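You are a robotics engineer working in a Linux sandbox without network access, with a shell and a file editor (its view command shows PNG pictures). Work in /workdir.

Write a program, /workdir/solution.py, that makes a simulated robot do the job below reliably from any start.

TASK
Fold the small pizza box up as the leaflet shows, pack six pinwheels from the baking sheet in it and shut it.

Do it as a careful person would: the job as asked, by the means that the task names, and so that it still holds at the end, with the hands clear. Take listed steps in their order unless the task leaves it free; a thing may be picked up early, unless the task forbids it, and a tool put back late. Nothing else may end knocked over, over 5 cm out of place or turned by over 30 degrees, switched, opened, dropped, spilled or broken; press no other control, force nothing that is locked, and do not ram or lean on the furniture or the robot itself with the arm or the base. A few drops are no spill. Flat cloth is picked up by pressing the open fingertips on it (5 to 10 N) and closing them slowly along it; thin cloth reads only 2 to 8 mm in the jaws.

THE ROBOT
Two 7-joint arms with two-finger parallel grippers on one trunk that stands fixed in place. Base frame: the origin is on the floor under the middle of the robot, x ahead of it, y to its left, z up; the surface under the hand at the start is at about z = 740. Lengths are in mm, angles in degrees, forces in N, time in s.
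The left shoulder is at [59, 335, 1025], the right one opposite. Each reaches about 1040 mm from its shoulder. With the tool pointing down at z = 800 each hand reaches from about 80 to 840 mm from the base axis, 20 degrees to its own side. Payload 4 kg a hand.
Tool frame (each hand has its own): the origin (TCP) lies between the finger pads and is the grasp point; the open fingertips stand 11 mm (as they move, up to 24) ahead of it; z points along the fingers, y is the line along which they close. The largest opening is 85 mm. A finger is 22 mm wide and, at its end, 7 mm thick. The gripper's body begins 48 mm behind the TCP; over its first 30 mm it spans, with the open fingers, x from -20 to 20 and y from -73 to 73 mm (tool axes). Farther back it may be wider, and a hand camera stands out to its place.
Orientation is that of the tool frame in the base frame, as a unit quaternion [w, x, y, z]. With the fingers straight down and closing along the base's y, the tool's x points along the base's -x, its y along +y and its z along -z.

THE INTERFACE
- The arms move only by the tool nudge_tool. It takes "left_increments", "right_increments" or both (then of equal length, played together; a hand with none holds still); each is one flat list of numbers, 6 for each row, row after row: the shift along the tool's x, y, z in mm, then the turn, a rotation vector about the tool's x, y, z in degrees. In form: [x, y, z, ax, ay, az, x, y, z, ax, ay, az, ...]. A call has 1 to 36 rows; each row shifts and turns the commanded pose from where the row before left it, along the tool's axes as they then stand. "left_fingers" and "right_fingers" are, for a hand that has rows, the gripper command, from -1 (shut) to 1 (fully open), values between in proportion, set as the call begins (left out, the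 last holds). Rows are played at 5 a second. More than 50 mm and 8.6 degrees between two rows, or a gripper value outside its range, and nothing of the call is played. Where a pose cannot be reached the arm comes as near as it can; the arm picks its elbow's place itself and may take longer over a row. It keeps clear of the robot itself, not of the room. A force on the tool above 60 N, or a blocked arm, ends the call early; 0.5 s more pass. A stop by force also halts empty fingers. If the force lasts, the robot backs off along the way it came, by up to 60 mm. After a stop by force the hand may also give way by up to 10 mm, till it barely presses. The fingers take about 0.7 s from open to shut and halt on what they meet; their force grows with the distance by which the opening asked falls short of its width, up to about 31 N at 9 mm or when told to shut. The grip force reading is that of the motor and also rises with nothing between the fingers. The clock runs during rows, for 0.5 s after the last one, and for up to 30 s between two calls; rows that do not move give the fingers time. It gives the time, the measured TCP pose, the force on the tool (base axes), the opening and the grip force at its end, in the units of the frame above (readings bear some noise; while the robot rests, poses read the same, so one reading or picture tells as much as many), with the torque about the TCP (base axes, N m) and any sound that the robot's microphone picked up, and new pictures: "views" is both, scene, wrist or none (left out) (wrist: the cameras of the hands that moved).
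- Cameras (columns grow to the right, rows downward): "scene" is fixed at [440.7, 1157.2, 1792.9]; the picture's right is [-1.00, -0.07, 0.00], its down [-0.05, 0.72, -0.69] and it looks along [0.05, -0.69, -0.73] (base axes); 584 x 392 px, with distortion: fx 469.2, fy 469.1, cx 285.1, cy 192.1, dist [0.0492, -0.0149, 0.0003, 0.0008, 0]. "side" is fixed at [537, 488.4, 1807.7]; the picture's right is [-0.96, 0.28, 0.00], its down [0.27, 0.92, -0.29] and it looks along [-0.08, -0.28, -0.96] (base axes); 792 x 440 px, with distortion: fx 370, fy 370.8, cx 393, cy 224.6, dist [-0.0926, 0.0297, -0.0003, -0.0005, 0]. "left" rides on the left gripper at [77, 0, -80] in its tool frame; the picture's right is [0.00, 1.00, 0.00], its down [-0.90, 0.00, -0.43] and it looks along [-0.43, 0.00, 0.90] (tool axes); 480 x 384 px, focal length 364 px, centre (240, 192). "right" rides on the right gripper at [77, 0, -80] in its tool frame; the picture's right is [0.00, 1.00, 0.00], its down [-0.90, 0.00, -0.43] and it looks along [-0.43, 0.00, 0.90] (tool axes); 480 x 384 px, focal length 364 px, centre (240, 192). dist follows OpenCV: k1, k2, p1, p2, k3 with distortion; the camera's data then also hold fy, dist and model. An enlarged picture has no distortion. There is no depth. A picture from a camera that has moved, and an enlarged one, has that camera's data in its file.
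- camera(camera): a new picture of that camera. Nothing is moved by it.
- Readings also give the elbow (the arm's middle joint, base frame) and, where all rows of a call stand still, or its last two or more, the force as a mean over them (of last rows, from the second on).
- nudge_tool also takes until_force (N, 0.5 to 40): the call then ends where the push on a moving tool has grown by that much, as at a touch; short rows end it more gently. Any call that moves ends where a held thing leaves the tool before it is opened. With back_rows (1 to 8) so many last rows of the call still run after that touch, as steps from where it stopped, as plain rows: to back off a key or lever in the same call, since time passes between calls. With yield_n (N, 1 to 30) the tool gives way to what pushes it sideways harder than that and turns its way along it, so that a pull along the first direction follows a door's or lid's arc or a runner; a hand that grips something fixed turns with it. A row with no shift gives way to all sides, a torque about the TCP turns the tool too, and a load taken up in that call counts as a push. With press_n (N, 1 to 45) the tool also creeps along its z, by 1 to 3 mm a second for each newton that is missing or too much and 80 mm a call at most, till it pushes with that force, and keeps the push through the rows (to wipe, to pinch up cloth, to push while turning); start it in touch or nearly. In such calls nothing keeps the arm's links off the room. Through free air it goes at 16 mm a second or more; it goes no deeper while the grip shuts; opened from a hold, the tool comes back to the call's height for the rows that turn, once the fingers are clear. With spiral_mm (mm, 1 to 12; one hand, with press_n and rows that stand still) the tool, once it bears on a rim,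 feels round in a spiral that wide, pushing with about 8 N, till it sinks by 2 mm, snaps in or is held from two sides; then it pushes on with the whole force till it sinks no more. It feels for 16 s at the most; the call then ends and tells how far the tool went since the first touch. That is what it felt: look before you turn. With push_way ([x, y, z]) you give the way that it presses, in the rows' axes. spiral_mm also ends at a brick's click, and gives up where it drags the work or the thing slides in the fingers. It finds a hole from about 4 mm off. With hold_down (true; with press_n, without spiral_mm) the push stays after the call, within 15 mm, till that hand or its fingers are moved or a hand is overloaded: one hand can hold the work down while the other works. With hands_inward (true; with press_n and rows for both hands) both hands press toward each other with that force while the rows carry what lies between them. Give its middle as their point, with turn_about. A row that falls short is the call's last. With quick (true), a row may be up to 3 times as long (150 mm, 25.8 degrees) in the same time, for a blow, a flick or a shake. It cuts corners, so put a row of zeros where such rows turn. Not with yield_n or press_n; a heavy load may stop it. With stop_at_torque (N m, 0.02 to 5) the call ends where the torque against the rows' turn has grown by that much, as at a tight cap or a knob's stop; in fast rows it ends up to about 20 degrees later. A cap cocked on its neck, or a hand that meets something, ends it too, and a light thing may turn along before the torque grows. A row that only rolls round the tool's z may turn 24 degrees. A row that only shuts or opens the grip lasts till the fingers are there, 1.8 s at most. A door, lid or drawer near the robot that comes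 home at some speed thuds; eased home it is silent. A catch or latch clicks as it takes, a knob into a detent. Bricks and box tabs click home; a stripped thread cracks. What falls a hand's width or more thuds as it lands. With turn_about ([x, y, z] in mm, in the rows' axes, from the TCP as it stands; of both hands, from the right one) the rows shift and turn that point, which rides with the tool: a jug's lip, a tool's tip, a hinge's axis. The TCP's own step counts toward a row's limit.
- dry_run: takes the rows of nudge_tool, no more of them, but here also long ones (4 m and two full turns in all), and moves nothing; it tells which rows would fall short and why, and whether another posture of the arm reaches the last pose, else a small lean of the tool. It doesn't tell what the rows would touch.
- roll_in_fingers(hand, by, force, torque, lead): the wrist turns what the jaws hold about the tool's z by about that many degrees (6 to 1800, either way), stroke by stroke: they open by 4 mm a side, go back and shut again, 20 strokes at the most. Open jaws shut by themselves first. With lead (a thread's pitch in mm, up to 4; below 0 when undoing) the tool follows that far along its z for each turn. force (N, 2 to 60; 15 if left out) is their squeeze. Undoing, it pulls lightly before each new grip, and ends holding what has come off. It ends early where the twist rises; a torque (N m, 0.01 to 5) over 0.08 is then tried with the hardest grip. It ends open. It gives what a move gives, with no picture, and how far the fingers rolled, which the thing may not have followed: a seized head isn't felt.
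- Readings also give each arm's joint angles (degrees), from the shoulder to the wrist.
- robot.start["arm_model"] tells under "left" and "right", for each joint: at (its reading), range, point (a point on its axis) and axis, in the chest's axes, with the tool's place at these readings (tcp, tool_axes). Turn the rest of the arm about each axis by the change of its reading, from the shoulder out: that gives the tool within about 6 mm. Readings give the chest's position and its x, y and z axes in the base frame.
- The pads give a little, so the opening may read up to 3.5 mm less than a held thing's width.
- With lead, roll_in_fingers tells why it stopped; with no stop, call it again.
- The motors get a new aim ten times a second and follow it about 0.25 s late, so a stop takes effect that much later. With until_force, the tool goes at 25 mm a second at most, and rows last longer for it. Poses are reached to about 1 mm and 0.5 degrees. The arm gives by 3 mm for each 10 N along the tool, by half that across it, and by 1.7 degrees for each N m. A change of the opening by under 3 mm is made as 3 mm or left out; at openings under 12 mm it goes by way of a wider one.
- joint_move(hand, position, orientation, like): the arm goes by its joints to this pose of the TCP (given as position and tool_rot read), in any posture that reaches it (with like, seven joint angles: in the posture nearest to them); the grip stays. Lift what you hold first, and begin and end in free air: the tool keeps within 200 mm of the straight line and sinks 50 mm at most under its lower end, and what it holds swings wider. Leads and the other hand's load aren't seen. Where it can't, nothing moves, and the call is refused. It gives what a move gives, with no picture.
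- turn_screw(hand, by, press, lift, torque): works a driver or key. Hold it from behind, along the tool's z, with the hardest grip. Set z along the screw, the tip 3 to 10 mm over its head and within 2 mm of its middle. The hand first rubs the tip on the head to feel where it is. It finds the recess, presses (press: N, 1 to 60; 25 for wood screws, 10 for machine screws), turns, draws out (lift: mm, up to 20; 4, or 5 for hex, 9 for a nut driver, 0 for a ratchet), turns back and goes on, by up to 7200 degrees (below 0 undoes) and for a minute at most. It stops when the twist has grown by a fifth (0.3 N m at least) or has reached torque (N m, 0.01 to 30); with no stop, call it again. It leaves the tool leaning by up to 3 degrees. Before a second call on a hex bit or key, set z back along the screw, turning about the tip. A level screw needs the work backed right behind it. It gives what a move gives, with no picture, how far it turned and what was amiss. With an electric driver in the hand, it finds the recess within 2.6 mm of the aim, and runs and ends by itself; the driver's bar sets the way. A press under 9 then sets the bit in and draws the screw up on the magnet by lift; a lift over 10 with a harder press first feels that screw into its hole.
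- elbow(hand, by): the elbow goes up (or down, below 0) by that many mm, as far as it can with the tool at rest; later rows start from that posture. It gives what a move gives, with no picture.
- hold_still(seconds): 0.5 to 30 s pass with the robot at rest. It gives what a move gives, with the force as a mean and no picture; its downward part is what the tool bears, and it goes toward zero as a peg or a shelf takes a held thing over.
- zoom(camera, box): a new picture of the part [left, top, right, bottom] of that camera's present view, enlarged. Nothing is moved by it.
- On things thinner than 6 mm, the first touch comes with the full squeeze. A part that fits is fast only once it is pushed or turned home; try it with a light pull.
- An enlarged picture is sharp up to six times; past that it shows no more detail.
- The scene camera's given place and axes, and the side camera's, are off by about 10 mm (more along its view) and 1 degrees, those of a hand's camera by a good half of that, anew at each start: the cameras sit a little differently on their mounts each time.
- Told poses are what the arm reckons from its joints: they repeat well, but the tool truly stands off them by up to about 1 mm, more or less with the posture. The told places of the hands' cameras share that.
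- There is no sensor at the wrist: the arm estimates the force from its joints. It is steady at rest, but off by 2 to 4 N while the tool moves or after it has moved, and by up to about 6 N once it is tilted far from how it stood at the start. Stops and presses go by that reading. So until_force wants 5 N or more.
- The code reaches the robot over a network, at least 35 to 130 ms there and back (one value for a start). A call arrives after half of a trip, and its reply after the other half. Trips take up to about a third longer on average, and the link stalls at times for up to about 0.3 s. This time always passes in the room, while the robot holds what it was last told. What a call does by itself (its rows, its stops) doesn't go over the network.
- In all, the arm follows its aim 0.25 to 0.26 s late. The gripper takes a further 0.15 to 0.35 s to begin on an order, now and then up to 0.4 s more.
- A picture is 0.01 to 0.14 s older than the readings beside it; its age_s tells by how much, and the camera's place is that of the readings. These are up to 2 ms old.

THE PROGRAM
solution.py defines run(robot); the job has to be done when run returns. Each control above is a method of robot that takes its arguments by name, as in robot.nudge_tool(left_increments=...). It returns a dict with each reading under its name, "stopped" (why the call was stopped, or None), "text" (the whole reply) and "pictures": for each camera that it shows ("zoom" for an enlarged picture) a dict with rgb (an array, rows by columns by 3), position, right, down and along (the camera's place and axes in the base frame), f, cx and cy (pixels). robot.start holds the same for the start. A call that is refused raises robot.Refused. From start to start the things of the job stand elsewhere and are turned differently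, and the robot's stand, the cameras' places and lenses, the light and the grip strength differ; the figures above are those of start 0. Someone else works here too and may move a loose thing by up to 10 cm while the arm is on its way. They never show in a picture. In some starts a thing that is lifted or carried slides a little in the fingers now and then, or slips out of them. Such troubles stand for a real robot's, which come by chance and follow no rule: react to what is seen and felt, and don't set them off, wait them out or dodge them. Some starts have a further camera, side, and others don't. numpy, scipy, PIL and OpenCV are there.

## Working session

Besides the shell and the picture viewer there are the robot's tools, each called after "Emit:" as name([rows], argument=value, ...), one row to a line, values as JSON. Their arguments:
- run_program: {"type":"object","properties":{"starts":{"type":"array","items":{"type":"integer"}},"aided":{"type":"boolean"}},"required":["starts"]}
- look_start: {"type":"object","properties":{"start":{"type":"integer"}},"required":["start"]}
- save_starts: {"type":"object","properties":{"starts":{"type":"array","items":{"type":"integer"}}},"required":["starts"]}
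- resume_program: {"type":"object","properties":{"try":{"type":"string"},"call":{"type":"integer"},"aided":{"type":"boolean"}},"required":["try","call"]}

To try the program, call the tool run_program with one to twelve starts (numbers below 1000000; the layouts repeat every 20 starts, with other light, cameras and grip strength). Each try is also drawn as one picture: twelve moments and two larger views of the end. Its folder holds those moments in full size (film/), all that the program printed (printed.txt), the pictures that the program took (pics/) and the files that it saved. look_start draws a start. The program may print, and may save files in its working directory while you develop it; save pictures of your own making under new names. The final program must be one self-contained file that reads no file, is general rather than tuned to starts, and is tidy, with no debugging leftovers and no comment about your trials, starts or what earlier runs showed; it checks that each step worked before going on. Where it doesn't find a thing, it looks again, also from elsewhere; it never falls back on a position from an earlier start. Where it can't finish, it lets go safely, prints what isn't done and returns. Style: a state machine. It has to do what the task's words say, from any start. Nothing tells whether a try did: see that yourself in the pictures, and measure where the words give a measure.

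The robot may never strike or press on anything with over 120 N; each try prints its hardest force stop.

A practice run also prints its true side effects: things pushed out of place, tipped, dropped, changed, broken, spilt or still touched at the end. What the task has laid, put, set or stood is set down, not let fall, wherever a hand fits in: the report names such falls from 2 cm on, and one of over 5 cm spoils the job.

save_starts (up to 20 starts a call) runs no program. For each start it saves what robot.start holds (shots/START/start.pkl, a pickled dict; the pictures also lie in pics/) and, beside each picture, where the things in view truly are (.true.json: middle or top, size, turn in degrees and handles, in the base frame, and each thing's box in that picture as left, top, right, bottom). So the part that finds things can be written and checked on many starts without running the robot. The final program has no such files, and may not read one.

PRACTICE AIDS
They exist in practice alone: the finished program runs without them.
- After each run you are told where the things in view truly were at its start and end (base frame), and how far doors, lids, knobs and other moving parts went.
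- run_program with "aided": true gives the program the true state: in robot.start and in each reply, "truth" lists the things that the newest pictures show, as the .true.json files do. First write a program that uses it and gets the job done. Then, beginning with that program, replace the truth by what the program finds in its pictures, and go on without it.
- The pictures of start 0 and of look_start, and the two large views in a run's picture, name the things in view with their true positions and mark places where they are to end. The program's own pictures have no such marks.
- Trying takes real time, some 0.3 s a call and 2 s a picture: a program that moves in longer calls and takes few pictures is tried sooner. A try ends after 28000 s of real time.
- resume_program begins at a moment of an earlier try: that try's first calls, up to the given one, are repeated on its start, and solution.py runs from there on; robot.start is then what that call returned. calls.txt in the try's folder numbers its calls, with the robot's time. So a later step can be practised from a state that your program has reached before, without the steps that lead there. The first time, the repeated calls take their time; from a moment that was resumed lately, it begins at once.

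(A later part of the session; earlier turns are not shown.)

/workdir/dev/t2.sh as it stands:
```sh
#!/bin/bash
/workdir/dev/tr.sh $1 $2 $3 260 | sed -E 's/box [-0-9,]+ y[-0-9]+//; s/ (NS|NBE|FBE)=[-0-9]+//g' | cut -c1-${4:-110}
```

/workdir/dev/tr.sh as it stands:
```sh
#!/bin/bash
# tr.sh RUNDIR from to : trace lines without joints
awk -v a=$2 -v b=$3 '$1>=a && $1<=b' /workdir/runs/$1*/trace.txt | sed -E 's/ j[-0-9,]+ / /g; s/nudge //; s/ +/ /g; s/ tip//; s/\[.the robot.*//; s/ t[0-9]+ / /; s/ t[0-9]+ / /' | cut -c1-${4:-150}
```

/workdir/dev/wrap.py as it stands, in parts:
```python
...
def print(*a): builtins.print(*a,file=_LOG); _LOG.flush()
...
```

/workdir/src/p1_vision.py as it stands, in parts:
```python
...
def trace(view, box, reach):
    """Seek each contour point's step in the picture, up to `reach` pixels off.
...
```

```bash
cd /workdir && cat src/p1_vision.py src/p1b_table.py src/p1c_food.py
```

```text
# ---------------------------------------------------------------- seeing the box

def sample_folds(spacing=6.0):
    """Points along the creases of the flat blank: panel, point and the crease's direction."""
    names, points, tangents = [], [], []
    for name, panel in BLANK.items():
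        if panel.parent:
            a, b = vec(*panel.outline[0], HALF_CARD), vec(*panel.outline[-1], HALF_CARD)
            count = int(np.linalg.norm(b - a) / spacing)
            names += [name] * count
            points += [a + (b - a) * (k + 1) / (count + 1) for k in range(count)]
            tangents += [unit(b - a)] * count
    return np.array(names), np.array(points), np.array(tangents)


FOLD_PANEL, FOLD_POINT, FOLD_TANGENT = sample_folds()
FRONT_EARS = [ear_name(su, -1) for su in (NEAR, FAR)]
PANEL_NUMBER = {name: k for k, name in enumerate(BLANK)}
EDGE_NUMBER = np.array([PANEL_NUMBER[name] for name in EDGE_PANEL])
FOLD_NUMBER = np.array([PANEL_NUMBER[name] for name in FOLD_PANEL])


@dataclass(frozen=True)
class Box:
    """Where the box stands and how far each of its panels is folded."""
    frame: Frame
    angles: dict = field(default_factory=dict)

    def having(self, angles):
        return Box(self.frame, {**self.angles, **angles})

    def angle(self, name):
        return self.angles.get(name, 0.0)

    def placings(self):
        """Rotations and shifts that take each flat panel to its place in the base frame."""
        placed = fold(self.angles)
        return (np.array([about_z(self.frame.yaw) @ placed[name][0] for name in BLANK]),
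                self.frame.world([placed[name][1] for name in BLANK]))


def rotate_each(rotations, vectors):
    return np.einsum("nij,nj->ni", rotations, vectors)


def first_hit(placings, eye, targets):
    """How far, as a share of the way to each target, the ray from the eye runs till it meets card."""
    nearest = np.full(len(targets), np.inf)
    for panel, rotation, shift in zip(BLANK.values(), *placings):
        start, rays = (eye - shift) @ rotation, (targets - eye) @ rotation
        share = (HALF_CARD - start[2]) / (rays[:, 2] + 1e-9)
        met = (share > 0) & inside(start[:2] + share[:, None] * rays[:, :2], panel.outline)
        nearest[met] = np.minimum(nearest[met], share[met])
    return nearest


def read(image, pixels):
    """The image's values at these pixel positions, and 0 outside it."""
    flat = np.clip(pixels.reshape(-1, 2) - 0.5, -9, 9999).astype(np.float32)
    grid = np.resize(flat, (len(flat) // 1024 + 1, 1024, 2))
    values = cv2.remap(image, grid, None, cv2.INTER_LINEAR)
    return values.reshape(-1, *image.shape[2:])[:len(flat)].reshape(*pixels.shape[:-1], *image.shape[2:])


class View:
    """A hand camera's picture.

    `error` is the camera's calibration, shared by all its pictures: a shift and
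    a turn in its own axes, and how many pixels bright things bloom.
    `robot` lists balls (middle, radius) that cover the arms.
    `tint` is the colour in which this camera shows white; if it is not known
    yet, the brightest part of the picture is taken for white card.
    """

    def __init__(self, picture, error, robot, tint=None):
        self.error = error
        self.position = np.asarray(picture["position"], float)
        self.axes = unit(np.array([picture[k] for k in ("right", "down", "along")], float))
        self.focal, self.centre = picture["f"], vec(picture["cx"], picture["cy"])
        rgb = cv2.GaussianBlur(np.asarray(picture["rgb"], np.float32), (0, 0), 0.6)
        least = rgb.min(axis=2)
        brightest = np.maximum(rgb[least >= np.percentile(least, 92)].mean(axis=0), 1)
        self.tint = brightest / brightest.mean() if tint is None else tint
        self.rgb = rgb * (200 / brightest.mean() / self.tint)
        self.white = self.rgb.min(axis=2) - np.ptp(self.rgb, axis=2)
        rays = self.rays(np.indices(least.shape)[::-1, ::4, ::4].transpose(1, 2, 0) + 2.0)
        clear = np.ones(rays.shape[:2], np.float32)
        for middle, radius in robot:
            way = middle - self.eye
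            if way @ way > (radius + 5) ** 2:
                clear[rays @ way > math.sqrt(way @ way - radius ** 2)] = 0
        self.clear = np.pad(np.kron(clear, np.ones((4, 4), np.float32))[4:-4, 4:-4], 4)

    @property
    def eye(self):
        return self.position + self.error[:3] @ self.axes

    def project(self, points):
        seen = (points - self.eye) @ (turned(self.error[3:6]).T @ self.axes).T
        return self.centre + self.focal * seen[..., :2] / np.maximum(seen[..., 2:], 1.0)

    def rays(self, pixels):
        flat = (np.asarray(pixels, float) - self.centre) / self.focal
        return unit(np.concatenate([flat, np.ones_like(flat[..., :1])], -1) @ turned(self.error[3:6]).T @ self.axes)

    def ground(self, pixels, z):
        """Where the rays through these pixels reach the height z."""
        rays = self.rays(pixels)
        return self.eye + rays * (z - self.eye[2]) / np.minimum(rays[..., 2:], -1e-3)

    def shows(self, pixels):
        return read(self.clear, pixels) > 0.99


@dataclass
class Contour:
    """Points of the box at which a picture should step from bright card to something darker."""
    panel: np.ndarray             # number of the panel
    flat: np.ndarray              # the point on the flat blank
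    point: np.ndarray             # the point in the base frame
    outward: np.ndarray           # square to the edge and to the line of sight

    def __getitem__(self, chosen):
        return Contour(self.panel[chosen], self.flat[chosen], self.point[chosen], self.outward[chosen])

    def moved(self, placings):
        return rotate_each(placings[0][self.panel], self.flat) + placings[1][self.panel]


def contour(box, eye):
    """The cut edges that show from the eye, and the creases that stand out against the table."""
    placings = rotations, shifts = box.placings()
    turn = rotations[EDGE_NUMBER]
    rays = unit(rotate_each(turn, EDGE_POINT) + shifts[EDGE_NUMBER] - eye)
    facing = np.sum(turn[:, :, 2] * rays, axis=1)
    outward = unit(np.cross(rotate_each(turn, np.cross(EDGE_NORMAL, UP)), rays))
    outward *= np.sign(np.sum(outward * rotate_each(turn, EDGE_NORMAL), axis=1))[:, None]
    flat = EDGE_POINT - HALF_CARD * np.sign(facing)[:, None] * UP
    cuts = Contour(EDGE_NUMBER, flat, rotate_each(turn, flat) + shifts[EDGE_NUMBER], outward)
    enclosed = np.isin(EDGE_PANEL, FRONT_EARS) & (box.angle("inner wall") > 90)
    parts = [cuts[~enclosed & (abs(facing) > 0.1) & (first_hit(placings, eye, cuts.point) > 0.995)
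                  & (first_hit(placings, eye, cuts.point + 4.5 * outward) > 1.02)]]
    turn = rotations[FOLD_NUMBER]
    middle = rotate_each(turn, FOLD_POINT) + shifts[FOLD_NUMBER]
    across = unit(np.cross(rotate_each(turn, FOLD_TANGENT), middle - eye))
    for outward in (across, -across):
        flat = FOLD_POINT + HALF_CARD * np.einsum("nji,nj->ni", turn, outward)
        folds = Contour(FOLD_NUMBER, flat, middle + HALF_CARD * outward, outward)
        parts.append(folds[np.isinf(first_hit(placings, eye, middle + outward))
                           & np.isinf(first_hit(placings, eye, middle + 7 * outward))
                           & np.isfinite(first_hit(placings, eye, middle - 3 * outward))])
    return Contour(*(np.concatenate([getattr(part, k) for part in parts])
                     for k in ("panel", "flat", "point", "outward")))


def contrast(bright, dark):
    return (bright - dark) / (abs(bright) + abs(dark) + 30)


def trace(view, box, reach):
    """Seek each contour point's step in the picture, up to `reach` pixels off.

    Gives the points that the picture shows, their directions in it, the
    pixels where the steps are, and whether a step was found.
    """
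    edge = contour(box, view.eye)
    pixels = view.project(edge.point)
    normals = unit(view.project(edge.point + edge.outward) - pixels + 1e-9)
    shown = view.shows(pixels - 3 * normals) & view.shows(pixels + 3 * normals)
    edge, pixels, normals = edge[shown], pixels[shown], normals[shown]
    offsets = np.arange(-reach - 1.5, reach + 1.6, 0.5)
    along = normals[:, ::-1] * vec(1, -1)
    lines = pixels[:, None] + offsets[:, None] * normals[:, None]
    profile = sum(read(view.white, lines + k * along[:, None]) for k in (-2, 0, 2)) / 3
    drop = profile[:, :-4] - profile[:, 4:]
    weighted = drop * np.exp(-0.5 * (offsets[2:-2] / reach) ** 2)
    peak = (drop[:, 1:-1] >= drop[:, :-2]) & (drop[:, 1:-1] > drop[:, 2:])
    rows = np.arange(len(drop))
    best = np.argmax(np.where(peak, weighted[:, 1:-1], -1), axis=1) + 1
    before, at, after = (drop[rows, best + k] for k in (-1, 0, 1))
    shift = offsets[best + 2] + 0.25 * (after - before) / np.maximum(2 * at - before - after, 1e-6)
    found = peak[rows, best - 1] & (contrast(profile[rows, best], profile[rows, best + 4]) > 0.06)
    return edge, normals, pixels + np.where(found, shift, 0)[:, None] * normals, found


@dataclass
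class Sighting:
    """A fit of the box to pictures."""
    box: Box
    share: float                  # of the contour points in view, those that lie on a step
    spread: float                 # how loosely the pictures fix the box's place, mm
    panel_shares: dict            # the same share for each panel with enough points in view

    @property
    def good(self):
        return self.share > 0.6 and self.spread < 1.5


CAMERA_TOLERANCE = vec(6, 6, 12, 0.8, 0.8, 0.8, 0.5)
WIDE_REACHES = (28, 20, 14, 10, 8, 5, 3, 3, 2)             # for a camera that is not calibrated yet


def fit(views, box, loose=None, cameras=(), reaches=(12, 8, 5, 3, 3, 2)):
    """Fit the box's place, the `loose` angles (name: tolerance) and these cameras' errors."""
    loose = loose or {}
    first = np.concatenate([[box.frame.x, box.frame.y, box.frame.yaw], [box.angle(k) for k in loose], *cameras])
    tolerance = np.concatenate([[100, 100, 30], list(loose.values()), *[CAMERA_TOLERANCE] * len(cameras)])

    def apply(values):
        for error, new in zip(cameras, values[3 + len(loose):].reshape(-1, 7)):
            error[:] = new
        return Box(Frame(*values[:3], box.frame.z), {**box.angles, **dict(zip(loose, values[3:]))})

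    def misfit(values):
        placings = apply(values).placings()
        return np.concatenate([
            np.sum((view.project(edge.moved(placings)) - pixels) * normals, axis=1) + view.error[6]
            for view, (edge, normals, pixels, _) in zip(views, traces)])

    values = first.copy()
    for reach in reaches:
        traces = [trace(view, apply(values), reach) for view in views]
        found = np.concatenate([each[3] for each in traces])
        gaps = misfit(values)
        slopes = np.array([misfit(values + 0.01 * step) - gaps for step in np.eye(len(values))]).T / 0.01
        change = np.zeros(len(values))
        for _ in range(5):
            weight = found / (1 + ((gaps + slopes @ change) / (0.25 * reach)) ** 2)
            stiffness = slopes.T @ (weight[:, None] * slopes) + np.diag(tolerance ** -2.0)
            change = -np.linalg.solve(stiffness, slopes.T @ (weight * gaps) + (values - first) / tolerance ** 2)
        values = values + change
    hit = found & (abs(misfit(values)) < 1.5)
    panel = np.concatenate([each[0].panel for each in traces])
    spread = math.sqrt(np.diag(np.linalg.inv(stiffness))[:3] @ vec(1, 1, 4))
    shares = {name: hit[panel == k].mean() for name, k in PANEL_NUMBER.items() if (panel == k).sum() >= 6}
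    return Sighting(apply(values), hit.sum() / max(len(hit), 1), spread, shares)


def search(view, box, span, turn, step=9.0):
    """The best match for the box within `span` mm and `turn` degrees of where it is expected."""
    edge = contour(box, view.eye)[::3]
    points, outward = box.frame.local(edge.point), edge.outward @ about_z(box.frame.yaw)
    white = cv2.GaussianBlur(view.white, (0, 0), 1.5)
    grid = np.arange(-span, span + 1, step)
    shifts = np.stack(np.meshgrid(grid, grid, [0.0]), -1).reshape(-1, 1, 3)
    best = -np.inf, box
    for yaw in box.frame.yaw + np.arange(-turn, turn + 1, step / 3):
        frame = replace(box.frame, yaw=yaw)
        inner, outer = (view.project(frame.world(points + d * outward) + shifts) for d in (-0.8 * step, 0.8 * step))
        match = np.clip(contrast(read(white, inner), read(white, outer)) / 0.15, -0.5, 1) - 0.4
        score = np.sum(match * (view.shows(inner) & view.shows(outer)), axis=1)
        if score.max() > best[0]:
            dx, dy, _ = shifts[score.argmax(), 0]
            best = score.max(), Box(replace(frame, x=frame.x + dx, y=frame.y + dy), box.angles)
    return best[1]


def scan_angle(views, box, names, angles):
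    """The angle of the panel names[0] at which the pictures best show the edges of these panels."""
    numbers = [PANEL_NUMBER[name] for name in names]
    scores = []
    for angle in angles:
        score = 0.0
        for view in views:
            edge = contour(box.having({names[0]: angle}), view.eye)
            edge = edge[np.isin(edge.panel, numbers)]
            inner, outer = (view.project(edge.point + d * edge.outward) for d in (-2, 2))
            match = np.clip(contrast(read(view.white, inner), read(view.white, outer)) / 0.15, -0.5, 1) - 0.3
            score += np.sum(match * view.shows(inner))
        scores.append(score)
    return float(angles[int(np.argmax(scores))])


# ---------------------------------------------------------------- seeing the table

MAP_CORNER, MAP_SHAPE, MAP_STEP = vec(120, -300), (160, 240), 5.0

# Room that the blank and the hands need: rows of (u, v, clearance).
OUTLINE_NEEDS = np.column_stack([EDGE_POINT[::6, :2], np.full(len(EDGE_POINT[::6]), 12)])
WORK_NEEDS = np.array([(-165, 0, 12), (-146, -150, 5), (-146, 150, 5), (-135, 320, 0), (-80, 384, 5), (80, 384, 10),
                       *[(u, -207, 18) for u in range(-90, 91, 30)], (0, -220, 20), (146, -156, 18),
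                       *[(175, v, 30) for v in range(-160, 161, 40)], *[(150, v, 25) for v in range(200, 341, 35)]])


def places(yaws):
    return (Frame(x, y, yaw) for x in range(380, 601, 5) for y in range(80, 331, 10) for yaw in yaws)


class Table:
    """The x of the table's near edge, and a map of the distance to whatever is neither bare table nor blank."""

    def __init__(self, views, box):
        cells = MAP_CORNER + MAP_STEP * np.indices(MAP_SHAPE).reshape(2, -1).T
        points = np.column_stack([cells, np.full(len(cells), TABLE_Z)])
        bare = np.zeros(len(cells), bool)
        for view in views:
            pixels = view.project(points)
            red, green, blue = read(view.rgb, pixels).T
            bare |= view.shows(pixels) & (green > 1.07 * red) & (green > blue) & (green > 20)
        bare = cv2.morphologyEx(bare.reshape(MAP_SHAPE).astype(np.uint8), cv2.MORPH_OPEN, np.ones((3, 3)))
        flat = box.frame.local(points)[:, :2]
        blank = np.any([inside(flat, panel.outline) for panel in BLANK.values()], axis=0).reshape(MAP_SHAPE)
        free = bare | cv2.dilate(blank.astype(np.uint8), np.ones((3, 3)))
        first_row = np.argmax(bare.sum(axis=1) >= 8)
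        free[:first_row + 3] = 1
        free = cv2.morphologyEx(free, cv2.MORPH_CLOSE, np.ones((3, 3)))
        self.edge = MAP_CORNER[0] + MAP_STEP * (first_row - 1)
        self.room = MAP_STEP * (cv2.distanceTransform(free, cv2.DIST_L2, 3)
                                - cv2.distanceTransform(1 - free, cv2.DIST_L2, 3))

    def crowding(self, frame, needs, overhang=0):
        """How far the room falls short of the needs; they may stand out over the edge by `overhang`."""
        points = frame.world(needs * vec(1, 1, 0))[:, :2]
        room = read(self.room, (points - MAP_CORNER)[:, ::-1] / MAP_STEP + 0.5)
        lack = np.maximum(needs[:, 2] - np.minimum(room, points[:, 0] - self.edge + overhang), 0)
        return (lack.max() / 4) ** 2 + np.sum((lack / 12) ** 2)

    def cost(self, frame):
        """How badly the blank would lie here, for the arms' reach and for the room that the hands need."""
        awkward = ((frame.x - 455) / 30) ** 2 + ((frame.y - 185) / 45) ** 2 + (frame.yaw / 5) ** 2
        return awkward + self.crowding(frame, WORK_NEEDS)

    def best_place(self):
        return min(places(range(-12, 13, 3)), key=self.cost)

    def turning_place(self, start, goal):
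        """A place on the way at which the blank has room to turn to the goal's yaw."""
        def cost(frame):
            ways = [math.hypot(frame.x - end.x, frame.y - end.y) for end in (start, goal)]
            passed = [replace(frame, yaw=yaw) for yaw in np.linspace(start.yaw, goal.yaw, 4)]
            passed += [Frame((frame.x + end.x) / 2, (frame.y + end.y) / 2, end.yaw) for end in (start, goal)]
            return (ways[0] / 60 + ways[1] / 90 + ((frame.x - 470) / 60) ** 2
                    + max(self.crowding(each, OUTLINE_NEEDS, 150) for each in passed)
                    + self.crowding(passed[3], OUTLINE_NEEDS, 20))

        return min([start, *places([start.yaw])], key=cost)


# ---------------------------------------------------------------- seeing the pinwheels

PINWHEEL_HEIGHT, PINWHEEL_RADIUS = 23.0, 22.0
SHEET_FLOOR, BOX_FLOOR = 4.0, 3.0
PINWHEEL_Z = SHEET_FLOOR + PINWHEEL_HEIGHT / 2


def patch(middle, half, step):
    """A level square of points around this one."""
    offsets = step * (np.indices((2 * half + 1,) * 2).transpose(1, 2, 0) - half)
    return middle + np.dstack([offsets, np.zeros(offsets.shape[:2])])


def dough_at(view, points):
    red, green, blue = np.moveaxis(read(view.rgb, view.project(points)), -1, 0)
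    return (red > 1.8 * blue + 4) & (red > 1.17 * green)


def shows_spiral(view, middle):
    """Whether the pinwheel's upper face bears the red spiral; its underside is plain."""
    red, green, _ = np.moveaxis(read(view.rgb, view.project(patch(middle + 11 * UP, 10, 1.0))), -1, 0)
    return np.std(green / (red + 1)) > 0.035


def find_pinwheels(view, table_edge):
    """The middles of the round orange things on the table."""
    step = 1.5
    grid = patch(view.ground(view.centre, TABLE_Z + PINWHEEL_Z), 200, step)
    dough = cv2.morphologyEx(dough_at(view, grid).astype(np.uint8), cv2.MORPH_CLOSE, np.ones((3, 3)))
    depth = step * cv2.distanceTransform(dough, cv2.DIST_L2, 5) * (grid[..., 0] > table_edge)
    found = []
    while depth.max() > 0.7 * PINWHEEL_RADIUS:
        peak = np.unravel_index(depth.argmax(), depth.shape)
        middle, radius = grid[peak], depth[peak]
        depth[np.linalg.norm(grid - middle, axis=2) < 1.5 * radius] = 0
        for _ in range(3):
            apart = np.linalg.norm(grid - middle, axis=2)
            middle = grid[(apart < PINWHEEL_RADIUS + 5) & (dough > 0)].mean(axis=0)
        ring = abs(apart - PINWHEEL_RADIUS - 8) < 1
        clear = np.mean((dough[ring] == 0) & view.shows(view.project(grid[ring])))
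        if radius < 1.35 * PINWHEEL_RADIUS and clear > 0.45 and view.shows(view.project(grid[apart < 14])).all():
            found.append(middle)
    return found
```

```bash
cd /workdir && dev/t2.sh 072_start33 192 225 130; echo; grep -n "==" runs/072_start36/log.txt | head -14; grep -n "==" runs/072_start37/log.txt | tail -8; tail -12 runs/072_start37/log.txt
```

```text
192 camer  FS=83 FFE=79 FW=18 NFE=80 
193 r -0.2 -122.5 106.2 F -2 1 2 g76.3 f0 e1  FS=83 WT=56 FW=18 NFE=80 FFE=79 
194 r -0.2 -122.3 16.8 F -1 1 0 g76.3 f0 e1  FW=11 WT=57 FS=83 NFE=80 FFE=79 
195 r 0.5 -70.6 56.2 F -1 -4 4 g79.0 f2 e1  WT=55 FW=88 FS=80 NFE=94 FFE=96 
196 r 0.7 -80.6 69.4 F -1 -3 4 g78.4 f1 e1  WT=54 FW=84 FS=80 NFE=89 FFE=92 
197 r 0.1 -85.5 66.0 F -3 -2 2 g68.5 f1 e1  WT=54 FW=86 FS=80 NFE=90 FFE=93 
198 r -0.1 -89.6 62.7 F -2 -2 4 g58.0 f1 e0  WT=53 FW=87 FS=80 NFE=92 FFE=94 
199 r -0.2 -93.4 58.0 F -2 -4 3 g46.5 f0 e1  WT=53 FW=86 FS=80 NFE=92 FFE=94 
200 r -0.1 -96.7 54.3 F -1 -5 4 g36.9 f1 e1  WT=53 FW=85 FS=80 NFE=90 FFE=92 
201 r -0.1 -85.3 30.0 F -3 -3 12 g39.1 f5 e6  WT=99 IW=29 FW=91 FS=91 NFE=93 FFE=93 
202 r 0.4 -89.6 28.3 F -2 -8 11 g26.7 f7 e6  WT=98 IW=41 FW=91 FS=91 NFE=93 FFE=93 
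203 r 0.7 -94.4 24.9 F -2 1 10 g26.0 f4 e5  WT=99 IW=57 FW=91 FS=91 NFE=92 FFE=92 
204 r 0.7 -94.6 24.7 F -2 -2 10 g24.8 f24 e5  WT=97 IW=60 FW=91 FS=91 NFE=91 FFE=91 
205 r 0.5 -94.6 24.7 F -1 1 8 g24.8 f24 e5  WT=95 IW=62 FW=90 FS=91 NFE=91 FFE=91 
206 r 0.8 -94.7 25.4 F -2 -1 8 g21.7 f26 e4  WT=91 IW=68 FW=91 FS=91 NFE=92 FFE=91 
207 r 0.7 -94.7 26.5 F -2 -2 10 g18.0 f29 e4  WT=83 IW=80 FW=91 FS=91 NFE=92 FFE=91 
208 r 0.8 -95.7 26.9 F -2 -3 12 g14.9 f20 e4  WT=76 IW=92 FW=90 FS=89 NFE=90 FFE=90 
209 r 0.5 -96.3 26.9 F 1 -1 6 g13.9 f18 e3  WT=76 IW=93 FW=89 FS=88 NFE=90 FFE=90 
210 l 25.7 20.4 49.3 F 0 -3 0 g0.0 f21 e19  WT=76 IW=94 FW=89 NFE=90 FFE=90 FS=88 
211 l 25.7 20.6 280.4 F 0 -3 -1 g0.0 f21 e0  WT=76 IW=94 FW=89 NFE=90 FFE=90 FS=88 
212 r 0.2 -95.9 27.4 F -0 2 3 g34.1 f1 e4  WT=74 IW=68 FW=87 NFE=89 FFE=89 FS=88 
213 r 0.7 -95.2 275.5 F -1 -1 1 g34.1 f0 e5  IW=53 WT=58 FW=52 NFE=83 FFE=83 FS=84 
214 r -19.9 -329.1 256.8 F -0 -1 2 g34.1 f0 e3  IW=53 FS=84 WT=58 FFE=83 
215 l 10.6 59.5 300.1 F 0 -0 0 g85.2 f0 e1  WT=58 FS=84 IW=53 
216 l 10.8 59.8 300.0 F 0 -0 0 g85.2 f0 e1  WT=58 FS=84 IW=53 
217 camer  WT=58 FS=84 IW=53 
218 r -20.0 -329.5 256.3 F -1 -0 2 g34.1 f0 e4  WT=58 FS=84 IW=53 
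219 l 29.9 19.9 132.7 F 1 -4 1 g0.0 f17 e0  FS=84 IW=53 FFE=83 WT=58 FW=52 
220 l 30.0 19.2 13.0 F 2 -2 -1 g0.0 f17 e1  FS=84 FFE=83 IW=53 FW=52 
221 l 30.1 19.3 8.8 F 3 -3 -1 g0.0 f18 e18  FS=84 FFE=83 IW=53 FW=52 
222 l 30.3 19.7 7.7 F -5 1 40 g0.0 f20 e1  FS=84 FFE=83 IW=53 FW=52 
223 r -0.3 -124.7 103.7 F -1 1 2 g76.0 f0 e4  FS=84 IW=53 WT=58 FW=52 NFE=83 FFE=83 
224 r 0.4 -112.3 29.7 F -3 6 24 g81.5 f14 e16  WT=50 IW=71 FW=58 FS=90 NFE=89 FFE=89 
225 l 29.3 19.8 48.5 F 2 -3 -2 g0.0 f17 e20  WT=50 IW=72 FW=58 NFE=88 FFE=88 FS=90 

1:== find_blank call 0 t0 real0
3:== place_blank call 20 t29 real28
8:== calibrate_right call 50 t78 real85
10:== fold_sides call 60 t92 real97
17:== fold_front_ears call 122 t235 real298
22:== lift_front_wall call 152 t298 real405
27:== roll_front_wall call 201 t399 real581
31:== roll_front_wall call 227 t451 real662
33:== lock_front_wall call 249 t496 real733
35:== fold_back_ears call 259 t514 real764
41:== fold_back_wall call 293 t573 real861
44:== fold_lid_edges call 310 t616 real914
53:== pack call 363 t744 real1107
68:== shut_wings call 560 t971 real1304
20:== lift_front_wall call 134 t263 real370
26:== roll_front_wall call 198 t396 real606
27:== lock_front_wall call 214 t432 real672
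29:== fold_back_ears call 224 t451 real707
35:== fold_back_wall call 258 t509 real808
38:== fold_lid_edges call 275 t550 real856
48:== fold_lid_edges call 323 t663 real1018
54:== fold_lid_edges call 344 t695 real1051
 v44 c330 l 0.85 0.47 389.2 136.8 3.8 d(0 -1 -0) FW=66/?
 v45 c333 l 0.87 0.46 389.1 136.5 3.9 d(0 -2 -0) NW=67/?
 v46 c336 l 0.88 0.45 389.3 136.6 3.9 d(0 -1 -0) FLA=-0/?
fold_lid_edges: a pose was out of reach
 v47 c344 l 0.90 0.31 389.7 137.0 4.1 d(1 -0 0)
== fold_lid_edges call 344 t695 real1051
 v48 c351 l 0.87 0.46 388.1 136.1 4.3 d(0 -1 0) FW=66/?
 v49 c354 l 0.87 0.47 388.1 136.2 4.4 d(0 -1 0) NW=67/?
 v50 c357 l 0.88 0.47 388.0 136.1 4.3 d(-0 -1 0) FLA=-0/?
fold_lid_edges: a pose was out of reach
Not done: fold lid edges and the steps after it.
end call 364 t726 real1085
```

```bash
cd /workdir && python3 - <<'E'
import re,glob
for d in sorted(glob.glob('runs/07[12]_*')):
    best={}
    for l in open(d+'/trace.txt'):
        for m in re.finditer(r'([lr]) tip (\S+) (\S+) (\S+) F.*? j(\S+) ',l):
            j=[int(x) for x in m.group(5).split(',')]
            h=m.group(1)
            if h not in best or abs(j[1])<best[h][0]: best[h]=(abs(j[1]),l.split()[0],m.group(2,3,4),j)
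    print(d[5:],*[(h,)+v for h,v in best.items()])
E
dev/t2.sh 072_start39 284 312 150
```

```text
071_start11 ('r', 10, '575', ('-20.7', '-330.4', '259.8'), [16, 10, 8, 101, -12, 69, -92]) ('l', 1, '18', ('19.5', '330.6', '350.8'), [-29, 1, 1, 92, 0, 86, 99])
071_start3 ('r', 15, '569', ('-19.7', '-329.5', '259.7'), [25, 15, 15, 95, -14, 71, -90]) ('l', 5, '297', ('-0.6', '260.2', '370.5'), [-19, 5, -15, 86, 12, 89, -91])
072_start21 ('r', 3, '557', ('-19.9', '-330.9', '258.8'), [28, 3, 17, 109, -12, 66, -99]) ('l', 5, '296', ('0.3', '259.3', '369.4'), [-3, 5, -3, 86, 11, 88, -87])
072_start30 ('r', 11, '478', ('-81.4', '-384.3', '269.3'), [-53, 11, -75, 105, 12, 72, 155]) ('l', 1, '18', ('19.6', '330.1', '350.7'), [-26, 1, 2, 93, 0, 86, 90])
072_start33 ('r', 27, '229', ('-19.3', '-330.4', '260.7'), [-30, 27, -74, 98, 20, 69, 132]) ('l', 11, '12', ('30.4', '39.9', '350.7'), [22, 11, 6, 82, -1, 88, -92])
072_start34 ('r', 3, '596', ('-20.4', '-329.6', '258.5'), [32, 3, 17, 109, -12, 65, -105]) ('l', 7, '297', ('-0.4', '262.2', '367.6'), [-3, 7, 2, 84, 9, 88, -82])
072_start36 ('r', 9, '610', ('-19.0', '-330.6', '259.3'), [30, 9, 20, 102, -14, 68, -94]) ('l', 6, '12', ('29.6', '40.0', '349.7'), [3, 6, -2, 87, 0, 87, -108])
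072_start37 ('r', 23, '341', ('-20.7', '-329.6', '260.3'), [-45, 23, -78, 103, 15, 68, 147]) ('l', 1, '280', ('2.4', '259.8', '369.2'), [0, 1, 2, 90, 10, 89, -91])
072_start38 ('r', 8, '556', ('-20.1', '-331.1', '259.4'), [12, 8, 4, 104, -12, 68, -94]) ('l', 6, '12', ('30.0', '40.1', '350.7'), [12, 6, -2, 87, 1, 86, -97])
072_start39 ('r', 3, '565', ('-107.3', '-309.1', '269.9'), [-20, 3, -49, 107, 2, 71, 150]) ('l', 9, '274', ('1.7', '260.5', '370.5'), [5, 9, 7, 81, 9, 90, -88])
284 l 120.8 366.3 141.6 F 0 -2 3 g70.5 f0 e1  WT=87 IW=93 FW=90 FFE=90 NFE=90 FS=89 
285 l 120.4 282.3 96.5 F 1 -1 2 g70.5 f0 e1  WT=87 IW=93 FW=90 FFE=90 NFE=90 FS=89 
286 l 120.4 282.5 96.6 F 1 -1 2 g6.0 f0 e1  WT=87 IW=93 FW=90 FFE=90 NFE=90 FS=89 
287 l 84.4 241.2 146.5 F 2 0 1 g7.2 f4 e2  WT=87 IW=93 FW=90 FFE=90 FW=103 NFE=90 LID=3 
288 l 77.5 244.0 143.9 F 3 1 3 g7.2 f4 e1  WT=87 IW=93 FW=90 FW=119 FFE=90 NFE=90 LID=2 
289 hold_  WT=87 IW=93 FW=90 FW=119 FFE=90 NFE=90 LID=2 
290 l 101.8 261.7 123.2 F -1 -2 1 g5.5 f0 e7  WT=87 IW=93 FW=90 FFE=90 NFE=90 FW=67 ['stopped in row 14 (left hand): the held thing left the tool; the
291 l 102.0 264.6 118.6 F -1 -2 1 g5.5 f0 e0  WT=87 IW=93 FW=90 FFE=90 NFE=90 FW=66 
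292 l 102.0 264.6 118.5 F -1 -2 1 g22.5 f0 e0  WT=87 IW=93 FW=90 FFE=90 NFE=90 FW=66 
293 l 116.5 302.3 300.2 F 1 -2 0 g22.5 f0 e1  WT=87 IW=93 FW=90 FFE=90 NFE=90 FS=89 
294 l 0.1 261.9 370.4 F 0 1 0 g85.2 f0 e2  WT=87 IW=93 FW=90 FFE=90 NFE=90 FS=89 
295 l 0.2 261.8 370.2 F 0 1 0 g85.2 f0 e2  WT=87 IW=93 FW=90 FFE=90 NFE=90 FS=89 
296 camer  WT=87 IW=93 FW=90 FFE=90 NFE=90 FS=89 
297 l -0.2 262.0 370.2 F 0 1 0 g85.2 f0 e2  WT=87 IW=93 FW=90 FFE=90 NFE=90 FS=89 
298 l -0.2 262.0 370.2 F 0 1 0 g85.2 f0 e2  WT=87 IW=93 FW=90 FFE=90 NFE=90 FS=89 
299 camer  WT=87 IW=93 FW=90 FFE=90 NFE=90 FS=89 
300 l -119.1 362.9 299.6 F -1 -2 1 g70.5 f0 e1  WT=87 IW=93 FW=90 FFE=90 NFE=90 FS=89 
301 l -119.1 362.5 148.3 F 0 -1 3 g70.5 f0 e1  WT=87 IW=93 FW=90 FFE=90 NFE=90 FS=89 
302 l -120.2 279.2 101.8 F -1 -2 2 g70.5 f0 e0  WT=87 IW=93 FW=90 FFE=90 NFE=90 FS=89 
303 l -119.8 279.6 102.1 F -1 -2 2 g6.5 f0 e1  WT=87 IW=93 FW=90 FFE=90 NFE=90 FS=89 
304 l -83.2 237.2 151.4 F -3 -0 3 g6.8 f4 e2  WT=87 IW=93 FW=90 FFE=90 NW=102 NFE=90 LID=3 
305 l -77.9 238.7 148.7 F -3 -2 -1 g7.5 f9 e3  WT=87 IW=93 FW=90 FFE=90 NW=105 NFE=90 ['stopped in row 5 (left hand): the held thing left the tool; th
306 l -76.8 238.6 147.5 F -1 -2 -1 g10.5 f1 e0  WT=87 IW=93 FW=90 FFE=90 NFE=90 NW=60 ['stopped in row 3 (left hand): the held thing left the tool; th
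307 l -77.0 238.6 147.5 F -1 -2 -1 g6.5 f0 e1  WT=87 IW=93 FW=90 FFE=90 NFE=90 NW=59 
308 hold_  WT=87 IW=93 FW=90 FFE=90 NFE=90 NW=59 
309 l -101.5 262.2 123.4 F 0 1 4 g6.5 f0 e1  WT=87 IW=93 FW=90 FFE=90 NFE=90 NW=58 LID=-2 
310 l -101.5 261.3 123.2 F 0 -1 4 g22.5 f0 e0  WT=87 IW=93 FW=90 FFE=90 NFE=90 NW=52 LID=-2 
311 l -116.4 296.8 300.0 F -1 -1 2 g22.5 f0 e1  WT=87 IW=93 FW=90 FFE=90 NFE=90 FS=89 
312 l 1.1 261.0 369.5 F -0 -1 1 g85.2 f0 e2  WT=87 IW=93 FW=90 FFE=90 NFE=90 FS=89 
```

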